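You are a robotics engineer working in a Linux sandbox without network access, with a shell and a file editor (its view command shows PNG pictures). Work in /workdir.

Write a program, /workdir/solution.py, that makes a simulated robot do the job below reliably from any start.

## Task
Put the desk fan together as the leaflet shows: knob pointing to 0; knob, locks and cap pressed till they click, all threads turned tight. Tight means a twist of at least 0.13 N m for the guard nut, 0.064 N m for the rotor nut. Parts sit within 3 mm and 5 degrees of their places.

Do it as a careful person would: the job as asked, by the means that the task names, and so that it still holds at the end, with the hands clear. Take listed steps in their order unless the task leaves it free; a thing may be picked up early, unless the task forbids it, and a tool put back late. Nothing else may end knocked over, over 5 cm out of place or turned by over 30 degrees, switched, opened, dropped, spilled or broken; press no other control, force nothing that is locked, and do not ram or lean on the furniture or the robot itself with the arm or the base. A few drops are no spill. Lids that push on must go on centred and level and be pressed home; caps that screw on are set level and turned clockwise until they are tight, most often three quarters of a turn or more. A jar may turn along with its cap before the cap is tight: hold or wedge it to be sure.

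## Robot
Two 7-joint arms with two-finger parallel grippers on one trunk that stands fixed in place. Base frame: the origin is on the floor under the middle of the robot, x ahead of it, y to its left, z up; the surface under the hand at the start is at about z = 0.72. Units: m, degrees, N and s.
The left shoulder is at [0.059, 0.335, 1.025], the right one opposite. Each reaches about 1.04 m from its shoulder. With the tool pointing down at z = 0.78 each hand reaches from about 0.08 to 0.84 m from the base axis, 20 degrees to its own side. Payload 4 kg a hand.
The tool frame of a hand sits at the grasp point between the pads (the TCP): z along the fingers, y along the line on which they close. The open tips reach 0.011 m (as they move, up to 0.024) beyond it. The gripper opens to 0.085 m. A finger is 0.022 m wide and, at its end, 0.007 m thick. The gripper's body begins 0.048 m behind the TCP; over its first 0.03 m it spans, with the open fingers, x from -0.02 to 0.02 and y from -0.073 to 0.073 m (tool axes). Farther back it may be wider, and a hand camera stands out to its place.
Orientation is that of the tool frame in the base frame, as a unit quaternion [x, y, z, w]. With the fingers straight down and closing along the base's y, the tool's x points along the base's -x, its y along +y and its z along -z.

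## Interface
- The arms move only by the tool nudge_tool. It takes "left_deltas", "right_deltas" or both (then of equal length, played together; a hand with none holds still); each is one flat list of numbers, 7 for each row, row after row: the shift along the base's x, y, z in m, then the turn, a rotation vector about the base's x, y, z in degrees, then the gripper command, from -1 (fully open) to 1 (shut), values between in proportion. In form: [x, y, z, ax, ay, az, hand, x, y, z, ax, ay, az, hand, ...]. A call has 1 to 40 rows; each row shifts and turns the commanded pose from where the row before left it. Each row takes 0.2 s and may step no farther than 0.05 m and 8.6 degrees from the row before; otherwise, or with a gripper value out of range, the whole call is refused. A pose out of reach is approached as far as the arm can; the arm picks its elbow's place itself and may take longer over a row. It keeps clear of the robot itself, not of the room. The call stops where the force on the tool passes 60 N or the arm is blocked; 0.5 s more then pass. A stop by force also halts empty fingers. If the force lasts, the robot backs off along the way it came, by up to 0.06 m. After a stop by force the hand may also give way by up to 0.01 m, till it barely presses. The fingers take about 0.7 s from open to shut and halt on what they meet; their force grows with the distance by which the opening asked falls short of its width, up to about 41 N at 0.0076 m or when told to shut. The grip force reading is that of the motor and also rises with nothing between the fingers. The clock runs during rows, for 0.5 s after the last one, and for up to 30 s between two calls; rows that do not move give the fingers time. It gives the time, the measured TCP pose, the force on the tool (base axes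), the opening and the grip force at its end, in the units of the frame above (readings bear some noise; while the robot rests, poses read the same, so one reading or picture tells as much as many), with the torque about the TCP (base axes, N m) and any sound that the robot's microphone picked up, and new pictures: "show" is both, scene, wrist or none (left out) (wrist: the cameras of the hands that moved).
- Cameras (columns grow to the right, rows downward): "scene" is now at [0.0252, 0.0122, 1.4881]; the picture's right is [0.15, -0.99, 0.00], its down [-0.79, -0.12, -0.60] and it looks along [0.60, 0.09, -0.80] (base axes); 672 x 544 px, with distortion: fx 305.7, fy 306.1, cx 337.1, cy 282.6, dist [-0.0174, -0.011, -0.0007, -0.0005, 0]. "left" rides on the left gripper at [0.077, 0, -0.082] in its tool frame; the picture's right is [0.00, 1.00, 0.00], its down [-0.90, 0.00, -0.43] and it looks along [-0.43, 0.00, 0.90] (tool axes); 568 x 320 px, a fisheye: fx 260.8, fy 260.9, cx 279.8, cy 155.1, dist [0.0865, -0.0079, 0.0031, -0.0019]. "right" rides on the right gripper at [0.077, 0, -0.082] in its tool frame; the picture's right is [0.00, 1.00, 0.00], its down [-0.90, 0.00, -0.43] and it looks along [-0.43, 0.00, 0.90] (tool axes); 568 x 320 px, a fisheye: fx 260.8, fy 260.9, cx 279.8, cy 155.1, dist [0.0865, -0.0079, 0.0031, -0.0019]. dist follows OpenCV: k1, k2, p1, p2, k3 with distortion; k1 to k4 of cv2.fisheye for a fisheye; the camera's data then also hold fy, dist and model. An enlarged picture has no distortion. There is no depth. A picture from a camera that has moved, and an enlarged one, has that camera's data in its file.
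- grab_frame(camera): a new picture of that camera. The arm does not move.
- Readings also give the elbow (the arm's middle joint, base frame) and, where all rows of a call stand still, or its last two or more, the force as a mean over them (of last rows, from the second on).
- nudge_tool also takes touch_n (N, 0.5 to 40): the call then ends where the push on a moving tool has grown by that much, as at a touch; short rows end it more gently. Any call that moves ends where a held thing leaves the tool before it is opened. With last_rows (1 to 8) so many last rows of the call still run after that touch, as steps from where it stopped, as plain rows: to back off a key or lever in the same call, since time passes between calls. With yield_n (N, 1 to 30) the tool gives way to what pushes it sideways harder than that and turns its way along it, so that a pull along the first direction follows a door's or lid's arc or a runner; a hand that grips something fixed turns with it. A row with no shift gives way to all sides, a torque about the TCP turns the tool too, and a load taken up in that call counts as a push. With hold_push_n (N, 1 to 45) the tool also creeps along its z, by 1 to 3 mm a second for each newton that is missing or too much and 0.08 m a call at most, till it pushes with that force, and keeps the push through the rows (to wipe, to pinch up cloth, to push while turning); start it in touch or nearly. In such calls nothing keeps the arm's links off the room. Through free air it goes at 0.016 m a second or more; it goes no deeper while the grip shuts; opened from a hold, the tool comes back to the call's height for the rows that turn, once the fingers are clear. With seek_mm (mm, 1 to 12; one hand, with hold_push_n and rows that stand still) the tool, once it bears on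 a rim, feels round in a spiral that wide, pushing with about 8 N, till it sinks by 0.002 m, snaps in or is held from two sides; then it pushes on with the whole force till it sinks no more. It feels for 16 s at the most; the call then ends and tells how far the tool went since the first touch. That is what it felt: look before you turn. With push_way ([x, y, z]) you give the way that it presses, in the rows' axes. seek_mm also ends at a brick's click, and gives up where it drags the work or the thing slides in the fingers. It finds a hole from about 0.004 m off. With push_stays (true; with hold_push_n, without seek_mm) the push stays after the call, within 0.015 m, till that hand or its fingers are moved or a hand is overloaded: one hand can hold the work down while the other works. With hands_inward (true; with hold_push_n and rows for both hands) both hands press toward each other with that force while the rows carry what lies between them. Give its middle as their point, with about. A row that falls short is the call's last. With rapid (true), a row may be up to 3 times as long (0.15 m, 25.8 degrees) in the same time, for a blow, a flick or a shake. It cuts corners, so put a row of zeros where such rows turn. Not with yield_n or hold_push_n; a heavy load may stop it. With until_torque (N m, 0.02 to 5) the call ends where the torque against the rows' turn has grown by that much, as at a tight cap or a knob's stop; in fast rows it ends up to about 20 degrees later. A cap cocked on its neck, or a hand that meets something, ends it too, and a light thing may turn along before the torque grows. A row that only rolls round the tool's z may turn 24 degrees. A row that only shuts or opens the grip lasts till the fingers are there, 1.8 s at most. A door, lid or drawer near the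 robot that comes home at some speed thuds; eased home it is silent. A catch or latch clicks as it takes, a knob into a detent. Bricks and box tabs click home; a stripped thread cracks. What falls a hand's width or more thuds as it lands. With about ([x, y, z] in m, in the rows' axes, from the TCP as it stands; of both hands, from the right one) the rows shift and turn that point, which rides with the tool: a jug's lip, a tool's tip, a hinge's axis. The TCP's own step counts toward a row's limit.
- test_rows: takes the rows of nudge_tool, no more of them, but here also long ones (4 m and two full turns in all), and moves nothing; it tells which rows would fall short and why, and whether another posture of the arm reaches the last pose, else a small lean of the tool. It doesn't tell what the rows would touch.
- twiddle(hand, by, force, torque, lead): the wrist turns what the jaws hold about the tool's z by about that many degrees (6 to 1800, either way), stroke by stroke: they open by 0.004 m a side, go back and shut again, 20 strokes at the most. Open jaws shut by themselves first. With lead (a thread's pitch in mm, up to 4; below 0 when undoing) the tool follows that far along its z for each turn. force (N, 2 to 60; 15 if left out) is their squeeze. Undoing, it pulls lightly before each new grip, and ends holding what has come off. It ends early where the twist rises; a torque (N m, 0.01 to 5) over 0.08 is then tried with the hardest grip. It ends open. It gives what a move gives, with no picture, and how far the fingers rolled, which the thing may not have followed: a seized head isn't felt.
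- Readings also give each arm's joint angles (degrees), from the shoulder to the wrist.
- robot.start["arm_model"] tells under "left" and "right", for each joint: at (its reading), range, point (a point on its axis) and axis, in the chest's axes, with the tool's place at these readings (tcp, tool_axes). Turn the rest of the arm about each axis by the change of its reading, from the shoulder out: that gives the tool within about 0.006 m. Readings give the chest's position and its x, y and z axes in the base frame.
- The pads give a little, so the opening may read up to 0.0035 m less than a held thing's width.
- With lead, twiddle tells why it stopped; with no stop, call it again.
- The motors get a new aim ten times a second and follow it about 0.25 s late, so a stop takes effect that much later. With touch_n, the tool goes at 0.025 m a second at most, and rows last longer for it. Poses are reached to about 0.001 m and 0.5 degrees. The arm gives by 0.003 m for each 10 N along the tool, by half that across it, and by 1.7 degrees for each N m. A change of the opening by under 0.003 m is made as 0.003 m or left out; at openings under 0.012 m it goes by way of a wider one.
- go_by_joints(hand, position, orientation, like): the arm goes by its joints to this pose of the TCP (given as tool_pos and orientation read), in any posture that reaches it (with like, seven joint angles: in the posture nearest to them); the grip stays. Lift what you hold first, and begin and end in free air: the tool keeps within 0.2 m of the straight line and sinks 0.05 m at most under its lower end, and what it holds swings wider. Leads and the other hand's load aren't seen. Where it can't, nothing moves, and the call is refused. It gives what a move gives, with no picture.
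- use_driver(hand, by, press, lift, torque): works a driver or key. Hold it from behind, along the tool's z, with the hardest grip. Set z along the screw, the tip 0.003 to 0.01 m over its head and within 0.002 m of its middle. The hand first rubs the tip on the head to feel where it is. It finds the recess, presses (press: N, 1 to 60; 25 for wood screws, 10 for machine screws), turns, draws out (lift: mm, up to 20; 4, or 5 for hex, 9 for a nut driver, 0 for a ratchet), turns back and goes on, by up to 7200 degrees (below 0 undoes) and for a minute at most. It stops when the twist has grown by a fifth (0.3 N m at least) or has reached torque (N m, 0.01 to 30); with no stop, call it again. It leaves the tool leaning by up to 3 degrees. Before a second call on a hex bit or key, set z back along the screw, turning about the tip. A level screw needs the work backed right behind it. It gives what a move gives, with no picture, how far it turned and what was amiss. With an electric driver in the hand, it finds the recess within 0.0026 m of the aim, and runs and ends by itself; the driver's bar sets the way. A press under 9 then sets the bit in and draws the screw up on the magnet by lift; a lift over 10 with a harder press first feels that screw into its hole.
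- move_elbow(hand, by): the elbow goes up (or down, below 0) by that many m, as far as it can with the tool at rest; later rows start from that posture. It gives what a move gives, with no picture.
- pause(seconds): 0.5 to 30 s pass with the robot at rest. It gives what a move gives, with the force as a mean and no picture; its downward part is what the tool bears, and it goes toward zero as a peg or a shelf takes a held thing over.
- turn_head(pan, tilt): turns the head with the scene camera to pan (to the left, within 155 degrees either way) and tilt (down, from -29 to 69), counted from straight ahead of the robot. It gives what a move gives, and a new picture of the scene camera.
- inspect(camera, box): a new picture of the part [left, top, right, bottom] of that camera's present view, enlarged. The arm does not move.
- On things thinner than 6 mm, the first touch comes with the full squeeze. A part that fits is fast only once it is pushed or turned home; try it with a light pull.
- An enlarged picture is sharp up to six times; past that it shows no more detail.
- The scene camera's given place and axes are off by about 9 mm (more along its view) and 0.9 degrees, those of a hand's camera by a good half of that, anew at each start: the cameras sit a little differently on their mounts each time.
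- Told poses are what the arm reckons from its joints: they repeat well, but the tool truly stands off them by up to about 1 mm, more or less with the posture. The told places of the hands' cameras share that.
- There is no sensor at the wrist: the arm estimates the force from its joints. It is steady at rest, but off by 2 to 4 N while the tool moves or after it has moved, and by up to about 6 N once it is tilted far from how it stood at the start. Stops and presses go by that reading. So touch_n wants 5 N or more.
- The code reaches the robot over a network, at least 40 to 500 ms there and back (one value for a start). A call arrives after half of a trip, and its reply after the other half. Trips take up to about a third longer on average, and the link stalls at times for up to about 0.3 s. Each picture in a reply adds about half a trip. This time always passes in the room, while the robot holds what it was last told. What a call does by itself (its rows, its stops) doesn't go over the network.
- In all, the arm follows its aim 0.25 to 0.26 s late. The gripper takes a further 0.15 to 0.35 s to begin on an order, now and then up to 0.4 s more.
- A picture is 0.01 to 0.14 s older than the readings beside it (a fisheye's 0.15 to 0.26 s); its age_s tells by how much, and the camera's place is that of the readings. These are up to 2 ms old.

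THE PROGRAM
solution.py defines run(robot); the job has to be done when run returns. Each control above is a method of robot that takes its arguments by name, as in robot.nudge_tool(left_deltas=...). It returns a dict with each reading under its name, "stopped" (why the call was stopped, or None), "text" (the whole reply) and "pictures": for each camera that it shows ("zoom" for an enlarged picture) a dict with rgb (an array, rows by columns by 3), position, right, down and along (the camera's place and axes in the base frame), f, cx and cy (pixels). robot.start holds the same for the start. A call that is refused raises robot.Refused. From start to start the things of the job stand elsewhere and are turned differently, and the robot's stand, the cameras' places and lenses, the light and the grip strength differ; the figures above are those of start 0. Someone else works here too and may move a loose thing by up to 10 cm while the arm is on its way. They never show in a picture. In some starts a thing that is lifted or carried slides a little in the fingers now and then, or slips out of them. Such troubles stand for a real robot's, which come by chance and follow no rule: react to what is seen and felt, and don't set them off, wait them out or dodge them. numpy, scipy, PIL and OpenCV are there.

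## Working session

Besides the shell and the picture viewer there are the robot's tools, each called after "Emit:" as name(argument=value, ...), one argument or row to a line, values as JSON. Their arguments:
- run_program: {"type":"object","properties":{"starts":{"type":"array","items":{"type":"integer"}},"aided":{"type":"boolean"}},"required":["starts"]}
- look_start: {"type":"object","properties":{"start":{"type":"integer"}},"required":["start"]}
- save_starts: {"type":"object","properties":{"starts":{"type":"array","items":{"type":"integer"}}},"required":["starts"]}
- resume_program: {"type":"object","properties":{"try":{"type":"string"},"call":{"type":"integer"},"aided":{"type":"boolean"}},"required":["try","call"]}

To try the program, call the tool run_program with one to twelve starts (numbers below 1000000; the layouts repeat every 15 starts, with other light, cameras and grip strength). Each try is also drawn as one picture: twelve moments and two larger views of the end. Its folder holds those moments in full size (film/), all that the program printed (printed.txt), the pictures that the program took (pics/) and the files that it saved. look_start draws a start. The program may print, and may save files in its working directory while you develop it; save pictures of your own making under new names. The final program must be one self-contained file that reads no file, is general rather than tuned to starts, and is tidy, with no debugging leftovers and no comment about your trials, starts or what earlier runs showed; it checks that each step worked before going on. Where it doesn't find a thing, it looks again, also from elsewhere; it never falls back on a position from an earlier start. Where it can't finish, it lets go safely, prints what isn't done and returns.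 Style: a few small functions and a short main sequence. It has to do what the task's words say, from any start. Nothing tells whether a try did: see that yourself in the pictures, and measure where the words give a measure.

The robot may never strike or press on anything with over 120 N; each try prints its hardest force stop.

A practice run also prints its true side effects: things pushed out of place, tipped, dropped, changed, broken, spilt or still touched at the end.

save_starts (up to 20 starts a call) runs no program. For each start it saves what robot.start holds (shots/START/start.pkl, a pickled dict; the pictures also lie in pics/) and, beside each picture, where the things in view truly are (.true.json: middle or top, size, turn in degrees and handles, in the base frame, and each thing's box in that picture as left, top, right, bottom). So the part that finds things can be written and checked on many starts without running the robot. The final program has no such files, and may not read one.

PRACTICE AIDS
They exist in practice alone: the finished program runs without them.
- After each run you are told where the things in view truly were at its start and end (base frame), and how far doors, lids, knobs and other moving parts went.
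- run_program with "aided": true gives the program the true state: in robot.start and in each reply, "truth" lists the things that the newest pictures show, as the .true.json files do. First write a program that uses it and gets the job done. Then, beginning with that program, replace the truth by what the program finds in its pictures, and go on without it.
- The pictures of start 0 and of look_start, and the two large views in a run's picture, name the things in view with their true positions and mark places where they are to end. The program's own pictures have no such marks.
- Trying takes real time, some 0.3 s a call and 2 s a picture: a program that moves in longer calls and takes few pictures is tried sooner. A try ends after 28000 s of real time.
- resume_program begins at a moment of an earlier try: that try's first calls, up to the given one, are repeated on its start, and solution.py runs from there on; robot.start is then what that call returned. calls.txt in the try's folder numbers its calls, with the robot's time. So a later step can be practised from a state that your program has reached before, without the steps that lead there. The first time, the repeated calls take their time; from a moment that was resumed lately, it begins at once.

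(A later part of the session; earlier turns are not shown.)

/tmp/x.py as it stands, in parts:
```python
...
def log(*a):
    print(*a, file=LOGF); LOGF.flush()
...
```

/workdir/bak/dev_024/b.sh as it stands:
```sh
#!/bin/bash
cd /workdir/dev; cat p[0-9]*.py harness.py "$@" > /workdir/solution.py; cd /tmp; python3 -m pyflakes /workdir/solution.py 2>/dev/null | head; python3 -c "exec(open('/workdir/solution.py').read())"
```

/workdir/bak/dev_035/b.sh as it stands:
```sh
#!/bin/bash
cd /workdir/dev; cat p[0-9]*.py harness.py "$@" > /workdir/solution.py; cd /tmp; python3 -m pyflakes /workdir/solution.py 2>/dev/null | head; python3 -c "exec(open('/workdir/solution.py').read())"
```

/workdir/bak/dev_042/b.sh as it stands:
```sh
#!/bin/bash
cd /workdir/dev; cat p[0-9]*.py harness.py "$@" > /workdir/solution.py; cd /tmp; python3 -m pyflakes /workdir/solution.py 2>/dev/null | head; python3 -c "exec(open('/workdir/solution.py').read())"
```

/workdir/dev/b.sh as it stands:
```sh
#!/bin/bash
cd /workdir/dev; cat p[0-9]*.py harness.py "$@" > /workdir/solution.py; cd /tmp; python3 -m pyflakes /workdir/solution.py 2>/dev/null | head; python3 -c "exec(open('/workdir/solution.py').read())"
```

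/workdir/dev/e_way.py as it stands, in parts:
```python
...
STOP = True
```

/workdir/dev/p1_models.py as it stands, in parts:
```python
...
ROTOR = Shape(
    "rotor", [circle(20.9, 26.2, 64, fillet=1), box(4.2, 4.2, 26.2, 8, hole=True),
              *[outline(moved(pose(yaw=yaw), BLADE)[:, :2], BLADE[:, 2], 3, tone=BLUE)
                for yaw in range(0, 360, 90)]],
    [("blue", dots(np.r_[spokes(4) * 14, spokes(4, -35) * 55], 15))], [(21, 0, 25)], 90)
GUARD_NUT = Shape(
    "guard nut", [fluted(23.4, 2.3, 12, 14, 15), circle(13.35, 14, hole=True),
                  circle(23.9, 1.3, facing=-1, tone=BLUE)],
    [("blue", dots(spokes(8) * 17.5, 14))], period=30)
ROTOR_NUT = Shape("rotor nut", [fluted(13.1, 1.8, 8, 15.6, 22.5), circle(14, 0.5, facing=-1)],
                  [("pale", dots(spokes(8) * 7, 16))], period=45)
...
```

```bash
cd /workdir/dev; cat > e_one.py <<'EOF'

class Enough(BaseException): pass
_sv = save_state
def save_state(b, tag):
    _sv(b, tag)
    if tag[0] == 's' and tag != 'survey': print('mounted', tag); raise Enough
_run1 = run
def run(robot):
    try: _run1(robot)
    except Enough: pass
EOF
./b.sh e_one.py
cat > q.sh <<'EOF'
#!/bin/bash
sed -n "/${2:-.}/,/${3:-@@@}/p" /workdir/runs/$1/log.txt | grep -E "^(plan|propped|turn|examined|forgot|landed|released|TROUBLE|===|DROP)|hardest" | sed -E 's/ tilt \(-?0.0,-?0.0\)//g; s/p=.*q=\[[-0-9,]*\]//; s/\.[0-9]([,)])/\1/g; s/ \[\{.*//' | cut -c1-${W:-150}
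EOF
chmod +x q.sh; ./q.sh 044_start310 . "=== s5"
```

```text
propped front guard ('(500,-48,858) yaw -88.1 tilt (-12,-6)', 0.83) ('(563,61,821) yaw -108.2 tilt (-3,54)', 0.32) ('(496,63,828) yaw -263.7 tilt (11,
plan front guard cost 0.00 right open 66 lean 10 roll -1 1 strain 0.00 0.00 room 12.3 16.1 seat yaw -180 at (500,-48,858) yaw -88.1 tilt (-12,-6)
landed front guard (0, 0) 1.0 off [-0.2  0.4]
released front guard (-0,-0,0) yaw 0.0 tilt (0,0)
=== s5 call 363 t=950
plan lock cost 0.41 right open 30 lean 20 roll -6 14 strain 0.00 0.00 room 16.4 4.1 seat yaw -45 at (690,-267,724) yaw 0.0
landed lock (0, 0) 1.9 off [ 0.3 -0.4]
released lock (-0,-0,2) yaw -0.3 tilt (-0,0)
=== s6 call 401 t=1026
plan lock cost 0.45 right open 30 lean 20 roll -83 20 strain 0.25 0.00 room 5.0 4.5 seat yaw 45 at (693,-425,724) yaw 0.0
landed lock (0, 0) 2.2 off [0.4 0.1]
released lock (-0,-0,2) yaw 0.4 tilt (0,0)
=== s7 call 441 t=1094
plan lock cost 0.45 right open 30 lean 20 roll 12 -80 strain 0.00 0.22 room 7.5 3.5 seat yaw -150 at (729,-243,724) yaw 0.0
landed lock (0, 0) 1.9 off [-0.  -0.1]
released lock (0,-0,2) yaw -0.0 tilt (-0,-0)
=== s8 call 480 t=1157
plan lock cost 0.59 right open 30 lean 20 roll -2 -65 strain 0.00 0.05 room 44.4 4.1 seat yaw -135 at (721,-314,724) yaw 0.0
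landed lock (0, 0) 2.0 off [-0.  -0.1]
released lock (0,0,2) yaw -0.2 tilt (-0,-0)
=== s9 call 521 t=1212
plan cap cost 0.66 right open 56 lean 20 roll -40 1 strain 0.00 0.00 room 4.5 3.4 seat yaw -15 at (786,-411,724) yaw -0.0
landed cap (0, 0) 1.3 off [0.7 0.2]
released cap (0,-0,1) yaw -0.3 tilt (-0,-0)
=== s10 call 560 t=1264
```

Emit:
resume_program(
  try="042_start308",
  call=275,
)

```text
start 308: the program ran to its end; ended at 906 s after 56 calls; force stops 0; side effects: none; picture: runs/045_start308/film.png
truly, at the start (base frame, m): desk fan base middle [0.546, -0.06, 0.798], turned -10.0 degrees; rear fan guard middle [0.503, 0.202, 0.753], turned -87.0 degrees; fan rotor middle [0.698, 0.248, 0.737], turned -42.0 degrees; front fan guard middle [0.502, -0.32, 0.748], turned -90.0 degrees; speed knob middle [0.736, -0.294, 0.732], turned -35.0 degrees; guard nut middle [0.66, 0.123, 0.731], turned -87.0 degrees; rotor nut middle [0.735, 0.127, 0.732], turned -87.0 degrees; guard lock middle [0.625, -0.453, 0.727], turned -113.0 degrees; guard lock middle [0.692, -0.246, 0.731], turned 41.0 degrees; guard lock middle [0.621, -0.314, 0.731], turned -87.0 degrees; guard lock middle [0.626, -0.366, 0.731], turned -46.0 degrees; centre cap middle [0.761, -0.382, 0.73], turned -54.0 degrees; rotor draining tray middle [0.59, 0.207, 0.726], turned -87.0 degrees; guard draining tray middle [0.59, -0.32, 0.726], turned -90.0 degrees
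truly, at the end (base frame, m): desk fan base middle [0.545, -0.059, 0.798], turned -9.0 degrees; rear fan guard middle [0.551, -0.019, 0.849], turned -99.0 degrees; fan rotor middle [0.551, -0.02, 0.855], turned -99.0 degrees; front fan guard middle [0.552, -0.02, 0.888], turned -9.0 degrees; speed knob middle [0.531, -0.14, 0.757], turned -9.0 degrees; guard nut middle [0.551, -0.019, 0.832], turned -78.0 degrees; rotor nut middle [0.551, -0.019, 0.876], turned -82.0 degrees; guard lock middle [0.625, -0.453, 0.727], turned -113.0 degrees; guard lock middle [0.692, -0.246, 0.731], turned 41.0 degrees; guard lock middle [0.621, -0.314, 0.731], turned -87.0 degrees; guard lock middle [0.626, -0.366, 0.731], turned -46.0 degrees; centre cap middle [0.761, -0.382, 0.73], turned -54.0 degrees; rotor draining tray middle [0.59, 0.207, 0.726], turned -87.0 degrees; guard draining tray middle [0.59, -0.32, 0.726], turned -90.0 degrees
truly, parts that move: right pink door pivot pin slides from 0 (shut) to 8 (open) mm: -0 at the start, -0 to -0 on the way, -0 at the end; right pink door handle screw turns from 0 (shut) to 720 (open) degrees: 0 at the start, 0 to 0 on the way, 0 at the end
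mounted s5
```

Emit:
resume_program(
  try="042_start311",
  call=276,
)

```text
start 311: the program ran to its end; ended at 915 s after 50 calls; force stops 0; side effects: none; picture: runs/046_start311/film.png
truly, at the start (base frame, m): desk fan base middle [0.486, 0.007, 0.798], turned -136.0 degrees; rear fan guard middle [0.502, 0.27, 0.753], turned -90.0 degrees; fan rotor middle [0.7, 0.305, 0.737], turned -45.0 degrees; front fan guard middle [0.502, -0.27, 0.748], turned -90.0 degrees; speed knob middle [0.724, -0.186, 0.732], turned -72.0 degrees; guard nut middle [0.655, 0.182, 0.731], turned -90.0 degrees; rotor nut middle [0.73, 0.182, 0.732], turned -90.0 degrees; guard lock middle [0.581, -0.405, 0.727], turned -100.0 degrees; guard lock middle [0.67, -0.251, 0.731], turned 56.0 degrees; guard lock middle [0.66, -0.378, 0.731], turned 95.0 degrees; guard lock middle [0.65, -0.351, 0.731], turned -90.0 degrees; centre cap middle [0.725, -0.31, 0.73], turned -90.0 degrees; guard draining tray middle [0.59, -0.27, 0.726], turned -90.0 degrees; rotor draining tray middle [0.59, 0.27, 0.726], turned -90.0 degrees
truly, at the end (base frame, m): desk fan base middle [0.486, 0.007, 0.798], turned -138.0 degrees; rear fan guard middle [0.513, -0.022, 0.849], turned -138.0 degrees; fan rotor middle [0.513, -0.022, 0.855], turned -137.0 degrees; front fan guard middle [0.513, -0.022, 0.888], turned -48.0 degrees; speed knob middle [0.431, 0.068, 0.757], turned -137.0 degrees; guard nut middle [0.513, -0.022, 0.832], turned -70.0 degrees; rotor nut middle [0.513, -0.022, 0.876], turned -78.0 degrees; guard lock middle [0.581, -0.405, 0.727], turned -100.0 degrees; guard lock middle [0.67, -0.251, 0.731], turned 56.0 degrees; guard lock middle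 [0.66, -0.378, 0.731], turned 95.0 degrees; guard lock middle [0.65, -0.351, 0.731], turned -90.0 degrees; centre cap middle [0.725, -0.31, 0.73], turned -90.0 degrees; right pink door pivot pin middle [0.658, 0.7, 0.866], slid to -0.0 (shut 0.0, open 0.008); right pink door handle screw middle [0.691, 0.683, 0.884], turned to 0.0 degrees (shut 0.0, open 720.0); guard draining tray middle [0.59, -0.27, 0.726], turned -90.0 degrees; rotor draining tray middle [0.59, 0.27, 0.726], turned -90.0 degrees
truly, parts that move: right pink door pivot pin slides from 0 (shut) to 8 (open) mm: -0 at the start, -0 to -0 on the way, -0 at the end; left pink door pivot pin slides from 0 (shut) to 8 (open) mm: -0 at the start, -0 to -0 on the way, -0 at the end; right orange cabinet door turns from 0 (shut) to 150 (open) degrees: 0 at the start, 0 to 0 on the way, 0 at the end; left orange cabinet door turns from 0 (shut) to 150 (open) degrees: 0 at the start, 0 to 0 on the way, 0 at the end; right pink door handle screw turns from 0 (shut) to 720 (open) degrees: 0 at the start, 0 to 0 on the way, 0 at the end
mounted s5
```

Emit:
resume_program(
  try="041_start301",
  call=172,
)

```text
start 301: the program ran to its end; ended at 519 s after 55 calls; force stops 0; side effects: none; picture: runs/047_start301/film.png
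truly, at the start (base frame, m): desk fan base middle [0.589, 0.054, 0.798], turned -3.0 degrees; rear fan guard middle [0.55, 0.314, 0.753], turned -92.0 degrees; fan rotor middle [0.749, 0.343, 0.737], turned -47.0 degrees; front fan guard middle [0.549, -0.222, 0.748], turned -90.0 degrees; speed knob middle [0.747, -0.13, 0.732], turned -52.0 degrees; guard nut middle [0.701, 0.222, 0.731], turned -92.0 degrees; rotor nut middle [0.776, 0.219, 0.732], turned -92.0 degrees; guard lock middle [0.636, -0.356, 0.727], turned 145.0 degrees; guard lock middle [0.731, -0.203, 0.731], turned -10.0 degrees; guard lock middle [0.697, -0.248, 0.731], turned -90.0 degrees; guard lock middle [0.694, -0.283, 0.731], turned 47.0 degrees; centre cap middle [0.778, -0.296, 0.73], turned -150.0 degrees; guard draining tray middle [0.637, -0.221, 0.726], turned -90.0 degrees; rotor draining tray middle [0.638, 0.312, 0.726], turned -92.0 degrees
truly, at the end (base frame, m): desk fan base middle [0.589, 0.054, 0.798], turned -3.0 degrees; rear fan guard middle [0.592, 0.094, 0.849], turned -93.0 degrees; fan rotor middle [0.749, 0.343, 0.737], turned -47.0 degrees; front fan guard middle [0.549, -0.222, 0.748], turned -90.0 degrees; speed knob middle [0.585, -0.028, 0.757], turned -3.0 degrees; guard nut middle [0.701, 0.222, 0.731], turned -92.0 degrees; rotor nut middle [0.776, 0.22, 0.732], turned -92.0 degrees; guard lock middle [0.636, -0.356, 0.727], turned 145.0 degrees; guard lock middle [0.731, -0.203, 0.731], turned -10.0 degrees; guard lock middle [0.697, -0.248, 0.731], turned -90.0 degrees; guard lock middle [0.694, -0.283, 0.731], turned 47.0 degrees; centre cap middle [0.778, -0.296, 0.73], turned -150.0 degrees; rotor draining tray middle [0.638, 0.312, 0.726],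 turned -92.0 degrees; guard draining tray middle [0.637, -0.221, 0.726], turned -90.0 degrees; right pink door pivot pin middle [0.708, 0.749, 0.866], slid to -0.0 (shut 0.0, open 0.008)
truly, parts that move: right pink door pivot pin slides from 0 (shut) to 8 (open) mm: -0 at the start, -0 to -0 on the way, -0 at the end; right orange cabinet door turns from 0 (shut) to 150 (open) degrees: 0 at the start, 0 to 0 on the way, 0 at the end
mounted s1
```

```bash
cd /workdir/dev; cat > /tmp/o.py <<'EOF'
DROPS={GUARD_NUT:2, ROTOR:2, ROTOR_NUT:2}; STOP=False
_sv = save_state
def save_state(b, tag):
    _sv(b, tag)
    if tag == 's4': print('mounted', tag); raise Enough
EOF
./b.sh e_way.py /tmp/o.py
```

```text
(no output)
```

Emit:
run_program(
  starts=[314,315,316,317,318,319],
  aided=true,
)

```text
start 314: the program ran to its end; ended at 1315 s after 506 calls; force stops 0; side effects: none; picture: runs/048_start314/film.png
truly, at the start (base frame, m): desk fan base middle [0.548, 0.1, 0.798], turned -126.0 degrees; rear fan guard middle [0.497, 0.364, 0.753], turned -89.0 degrees; fan rotor middle [0.694, 0.403, 0.737], turned -44.0 degrees; front fan guard middle [0.502, -0.17, 0.748], turned -90.0 degrees; speed knob middle [0.676, -0.068, 0.732], turned -52.0 degrees; guard nut middle [0.651, 0.279, 0.731], turned -89.0 degrees; rotor nut middle [0.726, 0.28, 0.732], turned -89.0 degrees; guard lock middle [0.629, -0.3, 0.727], turned 92.0 degrees; guard lock middle [0.65, -0.143, 0.731], turned -90.0 degrees; guard lock middle [0.65, -0.197, 0.731], turned -90.0 degrees; guard lock middle [0.65, -0.251, 0.731], turned -90.0 degrees; centre cap middle [0.716, -0.264, 0.73], turned 142.0 degrees; guard draining tray middle [0.59, -0.17, 0.726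], turned -90.0 degrees; rotor draining tray middle [0.585, 0.366, 0.726], turned -89.0 degrees; screwdriver middle [0.83, -0.369, 0.731], turned 84.0 degrees
truly, at the end (base frame, m): desk fan base middle [0.548, 0.1, 0.798], turned -126.0 degrees; rear fan guard middle [0.58, 0.076, 0.849], turned -126.0 degrees; fan rotor middle [0.495, 0.144, 0.82], turned -111.0 degrees; front fan guard middle [0.502, -0.17, 0.748], turned -90.0 degrees; speed knob middle [0.481, 0.147, 0.757], turned -126.0 degrees; guard nut middle [0.58, 0.076, 0.832], turned -23.0 degrees; rotor nut middle [0.726, 0.281, 0.732], turned -89.0 degrees; guard lock middle [0.629, -0.3, 0.727], turned 92.0 degrees; guard lock middle [0.65, -0.143, 0.731], turned -90.0 degrees; guard lock middle [0.65, -0.197, 0.731], turned -90.0 degrees; guard lock middle [0.65, -0.251, 0.731], turned -90.0 degrees; centre cap middle [0.716, -0.264, 0.73], turned 142.0 degrees; cabinet top panel middle [0.499, -0.718, 0.74], turned -95.0 degrees; rotor draining tray middle [0.585, 0.367, 0.726], turned -89.0 degrees; right pink door pivot pin middle [0.658, 0.799, 0.866], slid to -0.0 (shut 0.0, open 0.008)
truly, parts that move: right pink door pivot pin slides from 0 (shut) to 8 (open) mm: -0 at the start, -0 to -0 on the way, -0 at the end; left pink door pivot pin slides from 0 (shut) to 8 (open) mm: -0 at the start, -0 to -0 on the way, -0 at the end; right orange cabinet door turns from 0 (shut) to 150 (open) degrees: 0 at the start, 0 to 0 on the way, 0 at the end; left teal door pivot pin slides from 0 (shut) to 8 (open) mm: -0 at the start, -0 to -0 on the way, -0 at the end
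DROP guard nut 158 [([-2, -41, 112], 1)]
DROP rotor 411 [([-22, -184, 29], 16)]
DROP rotor 438 [([-4, -109, 100], 82)]
Giving up: the rotor is nowhere to be seen. Not done: rotor, rotor nut, front guard, lock, lock, lock, lock, cap

start 315: the program ran to its end; ended at 2448 s after 1216 calls; force stops 0; side effects: none; picture: runs/048_start315/film.png
truly, at the start (base frame, m): desk fan base middle [0.557, 0.124, 0.798], turned -91.0 degrees; rear fan guard middle [0.486, 0.361, 0.753], turned -86.0 degrees; fan rotor middle [0.681, 0.409, 0.737], turned -41.0 degrees; front fan guard middle [0.502, -0.17, 0.748], turned -90.0 degrees; speed knob middle [0.725, -0.125, 0.732], turned -90.0 degrees; guard nut middle [0.644, 0.283, 0.731], turned -86.0 degrees; rotor nut middle [0.719, 0.288, 0.732], turned -86.0 degrees; guard lock middle [0.625, -0.089, 0.731], turned -94.0 degrees; guard lock middle [0.644, -0.198, 0.731], turned -29.0 degrees; guard lock middle [0.687, -0.278, 0.731], turned -84.0 degrees; guard lock middle [0.629, -0.248, 0.731], turned 120.0 degrees; centre cap middle [0.744, -0.213, 0.73], turned 90.0 degrees; rotor draining tray middle [0.574, 0.367, 0.726], turned -86.0 degrees; guard draining tray middle [0.59, -0.17, 0.726], turned -90.0 degrees
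truly, at the end (base frame, m): desk fan base middle [0.553, 0.129, 0.798], turned -93.0 degrees; rear fan guard middle [0.593, 0.126, 0.849], turned -93.0 degrees; fan rotor middle [0.593, 0.126, 0.855], turned -93.0 degrees; front fan guard middle [0.502, -0.17, 0.748], turned -90.0 degrees; speed knob middle [0.471, 0.133, 0.757], turned -96.0 degrees; guard nut middle [0.593, 0.126, 0.832], turned -113.0 degrees; rotor nut middle [0.648, 0.143, 0.833], turned 18.0 degrees; guard lock middle [0.625, -0.089, 0.731], turned -94.0 degrees; guard lock middle [0.644, -0.198, 0.731], turned -29.0 degrees; guard lock middle [0.687, -0.278, 0.731], turned -84.0 degrees; guard lock middle [0.629, -0.248, 0.731], turned 120.0 degrees; centre cap middle [0.744, -0.213, 0.73], turned 90.0 degrees; cabinet top panel middle [0.489, -0.716, 0.74], turned -95.0 degrees; rotor draining tray middle [0.574, 0.367, 0.726], turned -86.0 degrees; right pink door pivot pin middle [0.658, 0.799, 0.866], slid to -0.0 (shut 0.0, open 0.008)
truly, parts that move: right pink door pivot pin slides from 0 (shut) to 8 (open) mm: -0 at the start, -0 to -0 on the way, -0 at the end; right orange cabinet door turns from 0 (shut) to 150 (open) degrees: 0 at the start, 0 to 0 on the way, 0 at the end
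Trying again: the rear guard is not where it was.
DROP guard nut 170 [([-45, -18, 113], 2)]
DROP rotor 340 [([-226, 51, 17], 0)]
DROP rotor 362 [([-220, 20, 17], 0)]
DROP rotor nut 424 [([-19, 56, 114], 177)]
Trying again: the rotor nut is not where it was.
Trying again: something is in the way to the rotor nut.
Trying again: something is in the way to the rotor nut.
Trying again: something is in the way to the rotor nut.
Trying again: something is in the way to the rotor nut.
Trying again: the fingers missed the rotor nut.
Trying again: the rotor nut is not where it was.
Trying again: something is in the way to the rotor nut.
Trying again: something is in the way to the rotor nut.
Giving up: it failed too often. Not done: rotor nut, front guard, lock, lock, lock, lock, cap

start 316: the program ran to its end; ended at 1023 s after 477 calls; force stops 0; side effects: none; picture: runs/048_start316/film.png
truly, at the start (base frame, m): desk fan base middle [0.589, 0.054, 0.798], turned -3.0 degrees; rear fan guard middle [0.55, 0.314, 0.753], turned -92.0 degrees; fan rotor middle [0.749, 0.343, 0.737], turned -47.0 degrees; front fan guard middle [0.549, -0.222, 0.748], turned -90.0 degrees; speed knob middle [0.747, -0.13, 0.732], turned -52.0 degrees; guard nut middle [0.701, 0.222, 0.731], turned -92.0 degrees; rotor nut middle [0.776, 0.219, 0.732], turned -92.0 degrees; guard lock middle [0.636, -0.356, 0.727], turned 145.0 degrees; guard lock middle [0.731, -0.203, 0.731], turned -10.0 degrees; guard lock middle [0.697, -0.248, 0.731], turned -90.0 degrees; guard lock middle [0.694, -0.283, 0.731], turned 47.0 degrees; centre cap middle [0.778, -0.296, 0.73], turned -150.0 degrees; guard draining tray middle [0.637, -0.221, 0.726], turned -90.0 degrees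; rotor draining tray middle [0.638, 0.312, 0.726], turned -92.0 degrees; screwdriver middle [0.88, -0.419, 0.731], turned 84.0 degrees
truly, at the end (base frame, m): desk fan base middle [0.589, 0.055, 0.798], turned -2.0 degrees; rear fan guard middle [0.59, 0.095, 0.849], turned -92.0 degrees; fan rotor middle [0.518, 0.275, 0.737], turned 154.0 degrees; front fan guard middle [0.549, -0.222, 0.748], turned -90.0 degrees; speed knob middle [0.585, -0.027, 0.757], turned -2.0 degrees; guard nut middle [0.59, 0.095, 0.832], turned -85.0 degrees; rotor nut middle [0.775, 0.219, 0.732], turned -92.0 degrees; guard lock middle [0.636, -0.356, 0.727], turned 145.0 degrees; guard lock middle [0.731, -0.203, 0.731], turned -10.0 degrees; guard lock middle [0.697, -0.248, 0.731], turned -90.0 degrees; guard lock middle [0.694, -0.283, 0.731], turned 47.0 degrees; centre cap middle [0.778, -0.296, 0.73], turned -150.0 degrees; cabinet top panel middle [0.547, -0.769, 0.74], turned -94.0 degrees; right pink door pivot pin middle [0.708, 0.749, 0.866], slid to -0.0 (shut 0.0, open 0.008)
truly, parts that move: right pink door pivot pin slides from 0 (shut) to 8 (open) mm: -0 at the start, -0 to -0 on the way, -0 at the end; left teal door pivot pin slides from 0 (shut) to 8 (open) mm: -0 at the start, -0 to -0 on the way, -0 at the end; left pink door pivot pin slides from 0 (shut) to 8 (open) mm: -0 at the start, -0 to -0 on the way, -0 at the end; right orange cabinet door turns from 0 (shut) to 150 (open) degrees: 0 at the start, 0 to 0 on the way, 0 at the end
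DROP guard nut 153 [([19, 46, 113], 1)]
DROP guard nut 229 [([8, 36, 112], 1)]
DROP rotor 355 [([-46, 40, 144], 21)]
DROP rotor 397 [([-78, 176, 17], 180)]
Trying again: the rotor is not where it was.
Trying again: the rotor is not where it was.
Trying again: the rotor is not where it was.
Trying again: the rotor is not where it was.
Trying again: the rotor is not where it was.
Trying again: the rotor is not where it was.
Trying again: the rotor is not where it was.
Trying again: the rotor is not where it was.
Giving up: it failed too often. Not done: rotor, rotor nut, front guard, lock, lock, lock, lock, cap

start 317: the program ran to its end; ended at 1263 s after 486 calls; force stops 0; side effects: df rotor on the floor; df rotor is still touched; picture: runs/048_start317/film.png
truly, at the start (base frame, m): desk fan base middle [0.575, 0.019, 0.798], turned 89.0 degrees; rear fan guard middle [0.528, 0.311, 0.753], turned -88.0 degrees; fan rotor middle [0.724, 0.354, 0.737], turned -43.0 degrees; front fan guard middle [0.552, -0.237, 0.748], turned -87.0 degrees; speed knob middle [0.787, -0.147, 0.732], turned -77.0 degrees; guard nut middle [0.685, 0.229, 0.731], turned -88.0 degrees; rotor nut middle [0.759, 0.232, 0.732], turned -88.0 degrees; guard lock middle [0.74, -0.218, 0.731], turned 35.0 degrees; guard lock middle [0.679, -0.172, 0.731], turned -73.0 degrees; guard lock middle [0.671, -0.228, 0.731], turned 4.0 degrees; guard lock middle [0.731, -0.163, 0.731], turned 162.0 degrees; centre cap middle [0.808, -0.249, 0.73], turned -50.0 degrees; guard draining tray middle [0.64, -0.231, 0.726], turned -87.0 degrees; rotor draining tray middle [0.616, 0.314, 0.726], turned -88.0 degrees
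truly, at the end (base frame, m): desk fan base middle [0.575, 0.02, 0.798], turned 89.0 degrees; rear fan guard middle [0.535, 0.02, 0.849], turned -91.0 degrees; fan rotor middle [0.194, -0.029, 0.085], turned -25.0 degrees; front fan guard middle [0.552, -0.237, 0.748], turned -87.0 degrees; speed knob middle [0.657, 0.018, 0.757], turned 91.0 degrees; guard nut middle [0.535, 0.02, 0.832], turned -55.0 degrees; rotor nut middle [0.759, 0.232, 0.732], turned -88.0 degrees; guard lock middle [0.74, -0.218, 0.731], turned 35.0 degrees; guard lock middle [0.679, -0.172, 0.731], turned -73.0 degrees; guard lock middle [0.671, -0.228, 0.731], turned 4.0 degrees; guard lock middle [0.731, -0.163, 0.731], turned 162.0 degrees; centre cap middle [0.808, -0.249, 0.73], turned -50.0 degrees; cabinet top panel middle [0.546, -0.763, 0.74], turned -96.0 degrees; rotor draining tray middle [0.616, 0.314, 0.726], turned -88.0 degrees; right pink door pivot pin middle [0.708, 0.749, 0.866], slid to -0.0 (shut 0.0, open 0.008)
truly, parts that move: right pink door pivot pin slides from 0 (shut) to 8 (open) mm: -0 at the start, -0 to -0 on the way, -0 at the end; right orange cabinet door turns from 0 (shut) to 150 (open) degrees: 0 at the start, 0 to 0 on the way, 0 at the end; left teal door pivot pin slides from 0 (shut) to 8 (open) mm: -0 at the start, -0 to -0 on the way, -0 at the end; left teal door handle screw turns from 0 (shut) to 720 (open) degrees: -0 at the start, -0 to -0 on the way, -0 at the end
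Trying again: the knob does not sit right.
DROP guard nut 184 [([20, 35, 112], 1)]
DROP rotor 416 [([-53, 342, -634], 139)]
Giving up: the rotor is nowhere to be seen. Not done: rotor, rotor nut, front guard, lock, lock, lock, lock, cap

start 318: the program ran to its end; ended at 1092 s after 596 calls; force stops 0; side effects: none; picture: runs/048_start318/film.png
truly, at the start (base frame, m): desk fan base middle [0.603, 0.0, 0.798], turned 77.0 degrees; rear fan guard middle [0.493, 0.237, 0.753], turned -89.0 degrees; fan rotor middle [0.69, 0.277, 0.737], turned -44.0 degrees; front fan guard middle [0.502, -0.27, 0.748], turned -90.0 degrees; speed knob middle [0.728, -0.194, 0.732], turned -113.0 degrees; guard nut middle [0.648, 0.153, 0.731], turned -89.0 degrees; rotor nut middle [0.723, 0.154, 0.732], turned -89.0 degrees; guard lock middle [0.676, -0.285, 0.731], turned 146.0 degrees; guard lock middle [0.627, -0.246, 0.731], turned -69.0 degrees; guard lock middle [0.629, -0.315, 0.731], turned 8.0 degrees; guard lock middle [0.661, -0.409, 0.727], turned 107.0 degrees; centre cap middle [0.725, -0.31, 0.73], turned -90.0 degrees; rotor draining tray middle [0.581, 0.239, 0.726], turned -89.0 degrees; guard draining tray middle [0.59, -0.27, 0.726], turned -90.0 degrees
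truly, at the end (base frame, m): desk fan base middle [0.603, 0.0, 0.798], turned 77.0 degrees; rear fan guard middle [0.565, 0.01, 0.849], turned -102.0 degrees; fan rotor middle [0.69, 0.277, 0.737], turned -44.0 degrees; front fan guard middle [0.511, -0.265, 0.748], turned -90.0 degrees; speed knob middle [0.683, -0.018, 0.757], turned 77.0 degrees; guard nut middle [0.678, -0.224, 0.731], turned -27.0 degrees; rotor nut middle [0.723, 0.154, 0.732], turned -89.0 degrees; guard lock middle [0.685, -0.279, 0.731], turned 146.0 degrees; guard lock middle [0.629, -0.241, 0.731], turned -68.0 degrees; guard lock middle [0.638, -0.31, 0.731], turned 8.0 degrees; guard lock middle [0.661, -0.409, 0.727], turned 107.0 degrees; centre cap middle [0.734, -0.304, 0.73], turned -90.0 degrees; right pink door pivot pin middle [0.658, 0.699, 0.866], slid to -0.0 (shut 0.0, open 0.008); cabinet top panel middle [0.484, -0.815, 0.74], turned -94.0 degrees
truly, parts that move: right pink door pivot pin slides from 0 (shut) to 8 (open) mm: -0 at the start, -0 to -0 on the way, -0 at the end
Trying again: the knob does not sit right.
DROP guard nut 182 [([47, 19, 113], 2)]
DROP guard nut 234 [([-25, 45, 113], 179)]
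Trying again: there is no room for the hand.
Trying again: there is no room for the hand.
Trying again: there is no room for the hand.
Trying again: there is no room for the hand.
Trying again: there is no room for the hand.
Trying again: there is no room for the hand.
Trying again: there is no room for the hand.
Trying again: there is no room for the hand.
Giving up: it failed too often. Not done: guard nut, rotor, rotor nut, front guard, lock, lock, lock, lock, cap

start 319: the program ran to its end; ended at 2271 s after 1080 calls; force stops 0; side effects: none; picture: runs/048_start319/film.png
truly, at the start (base frame, m): desk fan base middle [0.515, 0.123, 0.798], turned -94.0 degrees; rear fan guard middle [0.488, 0.356, 0.753], turned -86.0 degrees; fan rotor middle [0.683, 0.404, 0.737], turned -41.0 degrees; front fan guard middle [0.494, -0.158, 0.748], turned -89.0 degrees; speed knob middle [0.651, -0.061, 0.732], turned -30.0 degrees; guard nut middle [0.646, 0.278, 0.731], turned -86.0 degrees; rotor nut middle [0.721, 0.283, 0.732], turned -86.0 degrees; guard lock middle [0.679, -0.126, 0.731], turned -160.0 degrees; guard lock middle [0.617, -0.192, 0.731], turned -175.0 degrees; guard lock middle [0.671, -0.167, 0.731], turned 136.0 degrees; guard lock middle [0.625, -0.239, 0.731], turned 136.0 degrees; centre cap middle [0.688, -0.249, 0.73], turned -154.0 degrees; guard draining tray middle [0.582, -0.156, 0.726], turned -89.0 degrees; rotor draining tray middle [0.575, 0.362, 0.726], turned -86.0 degrees; screwdriver middle [0.83, -0.368, 0.731], turned 84.0 degrees
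truly, at the end (base frame, m): desk fan base middle [0.517, 0.122, 0.798], turned -94.0 degrees; rear fan guard middle [0.557, 0.12, 0.849], turned -94.0 degrees; fan rotor middle [0.556, 0.119, 0.855], turned -95.0 degrees; front fan guard middle [0.494, -0.158, 0.748], turned -89.0 degrees; speed knob middle [0.435, 0.128, 0.757], turned -94.0 degrees; guard nut middle [0.556, 0.12, 0.832], turned -147.0 degrees; rotor nut middle [0.612, 0.126, 0.833], turned 130.0 degrees; guard lock middle [0.679, -0.126, 0.731], turned -160.0 degrees; guard lock middle [0.617, -0.192, 0.731], turned -175.0 degrees; guard lock middle [0.671, -0.167, 0.731], turned 136.0 degrees; guard lock middle [0.625, -0.239, 0.731], turned 136.0 degrees; centre cap middle [0.688, -0.249, 0.73], turned -154.0 degrees; cabinet top panel middle [0.487, -0.715, 0.74], turned -95.0 degrees; rotor draining tray middle [0.575, 0.362, 0.726], turned -86.0 degrees; right pink door pivot pin middle [0.658, 0.8, 0.866], slid to -0.0 (shut 0.0, open 0.008)
truly, parts that move: right pink door pivot pin slides from 0 (shut) to 8 (open) mm: -0 at the start, -0 to -0 on the way, -0 at the end; left pink door pivot pin slides from 0 (shut) to 8 (open) mm: -0 at the start, -0 to -0 on the way, -0 at the end; left teal door pivot pin slides from 0 (shut) to 8 (open) mm: -0 at the start, -0 to -0 on the way, -0 at the end; right orange door handle screw turns from 0 (shut) to 720 (open) degrees: 0 at the start, 0 to 0 on the way, 0 at the end
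DROP guard nut 157 [([-54, -1, 113], 2)]
DROP guard nut 241 [([40, -14, 112], 1)]
DROP rotor 376 [([-29, -51, 143], 21)]
DROP rotor 416 [([-59, -31, 147], 27)]
DROP rotor nut 494 [([-11, 55, 113], 177)]
Trying again: the fingers missed the rotor nut.
Trying again: the rotor nut is not where it was.
Trying again: something is in the way to the rotor nut.
Trying again: the rotor nut is not where it was.
Trying again: something is in the way to the rotor nut.
Trying again: something is in the way to the rotor nut.
Trying again: something is in the way to the rotor nut.
Trying again: something is in the way to the rotor nut.
Trying again: something is in the way to the rotor nut.
Giving up: it failed too often. Not done: rotor nut, front guard, lock, lock, lock, lock, cap
```

```bash
cd /workdir/dev; W=170 ./q.sh 048_start318 "=== drop239\|=== drop234" | head -24; echo; W=170 ./q.sh 048_start319 "=== drop494" | head -30
```

```text
=== drop234 call 234 t=422
DROP guard nut [([-25, 45, 113], 179)]
examined guard nut (517,-4,839) yaw -180.0 tilt (1,0) tilt 179 score 0.76 ring 0.94 end -1.00 False
examined guard nut (517,-5,839) yaw -180.0 tilt (-0,4) tilt 176 score 0.77 ring 0.92 end -1.00 False
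plan turn guard nut 7.3 right lean 0 roll 0 width 47 at (517,-5,839) yaw -180.0 tilt (-0,4)
turn 0 to lean 0 roll -60 room 8 (679,-225,740) yaw -266.0 tilt (4,1)
examined guard nut (678,-225,740) yaw -180.0 tilt (-1,2) tilt 177 score 0.86 ring 0.95 end -1.00 False
plan turn guard nut 3.8 right lean -40 roll -88 width 47 at (678,-225,740) yaw -180.0 tilt (-1,2)
TROUBLE there is no room for the hand 302
examined guard nut (677,-225,739) yaw -180.0 tilt (0,1) tilt 178 score 0.84 ring 0.95 end -1.00 False
examined guard nut (677,-224,739) yaw -180.0 tilt (1,1) tilt 179 score 0.84 ring 0.95 end -1.00 False
plan turn guard nut 3.4 right lean -40 roll -84 width 47 at (677,-224,739) yaw -180.0 tilt (1,1)
TROUBLE there is no room for the hand 342
examined guard nut (676,-225,739) yaw -180.0 tilt (0,0) tilt 179 score 0.82 ring 0.92 end -1.00 False
examined guard nut (677,-226,739) yaw -180.1 tilt (-2,3) tilt 175 score 0.87 ring 0.94 end -1.00 False
plan turn guard nut 4.3 right lean -40 roll -79 width 47 at (677,-226,739) yaw -180.1 tilt (-2,3)
TROUBLE there is no room for the hand 382
examined guard nut (676,-225,738) yaw -180.0 tilt 180 score 0.83 ring 0.95 end -1.00 False
examined guard nut (676,-225,739) yaw -180.0 tilt (0,1) tilt 179 score 0.86 ring 0.95 end -1.00 False
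plan turn guard nut 3.4 right lean -40 roll -82 width 47 at (676,-225,739) yaw -180.0 tilt (0,1)
TROUBLE there is no room for the hand 422
examined guard nut (676,-225,739) yaw -180.0 tilt (0,0) tilt 179 score 0.85 ring 0.93 end -1.00 False
examined guard nut (676,-225,739) yaw -180.0 tilt (0,1) tilt 178 score 0.85 ring 0.96 end -1.00 False
plan turn guard nut 3.5 right lean -40 roll -88 width 47 at (676,-225,739) yaw -180.0 tilt (0,1)

=== drop494 call 494 t=1105
DROP rotor nut [([-11, 55, 113], 177)]
examined rotor nut (605,189,839) yaw -180.1 tilt (0,-3) tilt 176 score 0.36 ring 0.34 end -0.65 False
examined rotor nut (593,164,838) yaw -33.6 tilt (47,-31) tilt 93 score 0.53 ring 0.52 end 0.63 False
plan turn rotor nut 7.4 left lean 20 roll -16 width 28 at (593,164,838) yaw -33.6 tilt (47,-31)
TROUBLE the fingers missed the rotor nut 558
forgot rotor nut (593,165,836) yaw -36.8 tilt (45,-34) 0.67
examined rotor nut (624,79,836) yaw 11.4 tilt (56,11) tilt 90 score 0.49 ring 0.49 end -0.55 False
examined rotor nut (614,70,836) yaw -180.9 tilt (-57,0) tilt 92 score 0.58 ring 0.42 end 0.60 False
plan turn rotor nut 8.6 left lean 30 roll -66 width 16 at (614,70,836) yaw -180.9 tilt (-57,0)
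TROUBLE the rotor nut is not where it was 604
forgot rotor nut (616,71,836) yaw -180.9 tilt (-57,0) 0.4
examined rotor nut (591,75,834) yaw -178.7 tilt (3,0) tilt 177 score 0.46 ring 0.38 end -0.80 False
examined rotor nut (591,74,837) yaw -180.2 tilt (5,0) tilt 174 score 0.67 ring 0.47 end -0.78 False
plan turn rotor nut 2.1 left lean -10 roll -29 width 28 at (591,74,837) yaw -180.2 tilt (5,0)
TROUBLE something is in the way to the rotor nut 662
forgot rotor nut (589,69,837) yaw -180.2 tilt (5,0) 0.44
examined rotor nut (601,88,836) yaw -48.3 tilt (38,-42) tilt 90 score 0.58 ring 0.36 end 0.59 False
examined rotor nut (605,53,838) yaw -179.6 tilt 180 score 0.35 ring 0.19 end -0.79 False
plan turn rotor nut 0.8 left lean -40 roll -106 width 28 at (605,53,838) yaw -179.6
TROUBLE the rotor nut is not where it was 726
forgot rotor nut (605,54,838) yaw -179.6 0.23
examined rotor nut (616,53,840) yaw -227.7 tilt (-38,42) tilt 85 score 0.59 ring 0.19 end 0.56 False
examined rotor nut (610,73,836) yaw -179.9 tilt (-57,-0) tilt 90 score 0.60 ring 0.57 end 0.63 False
plan turn rotor nut 8.6 left lean 30 roll -65 width 16 at (610,73,836) yaw -179.9 tilt (-57,-0)
TROUBLE something is in the way to the rotor nut 779
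forgot rotor nut (616,73,837) yaw -186.3 tilt (-56,6) 0.44
examined rotor nut (580,87,836) yaw -46.2 tilt (39,-41) tilt 90 score 0.62 ring 0.52 end 0.54 False
examined rotor nut (600,85,837) yaw -46.1 tilt (39,-41) tilt 96 score 0.55 ring 0.38 end -0.49 False
plan turn rotor nut 8.0 left lean 0 roll 69 width 16 at (600,85,837) yaw -46.1 tilt (39,-41)
```

```bash
cd /workdir/runs; python3 - <<'EOF'
import cv2,glob,numpy as np
ims=[]
for r,n in (('048_start319',494),('048_start315',424)):
    fs=[f for f in sorted(glob.glob(r+'/v0*.png')) if int(f[-8:-4])>n-8]
    print([f[-8:-4] for f in fs[:24]])
    for f in fs[:12]:
        im=cv2.resize(cv2.imread(f),(250,250)); cv2.putText(im,f[-8:-4],(4,14),0,0.5,(0,0,255),1); ims.append(im)
cv2.imwrite('/tmp/m.png',np.vstack([np.hstack(ims[i:i+6]) for i in range(0,24,6)]))
EOF
```

```text
['0491', '0496', '0498', '0506', '0510', '0514', '0518', '0521', '0525', '0531', '0537', '0541', '0545', '0549', '0553', '0557', '0563', '0565', '0567', '0575', '0579', '0583', '0585', '0588']
['0421', '0426', '0428', '0436', '0438', '0440', '0444', '0449', '0455', '0461', '0468', '0470', '0472', '0480', '0482', '0484', '0488', '0493', '0497', '0503', '0507', '0511', '0515', '0519']
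```

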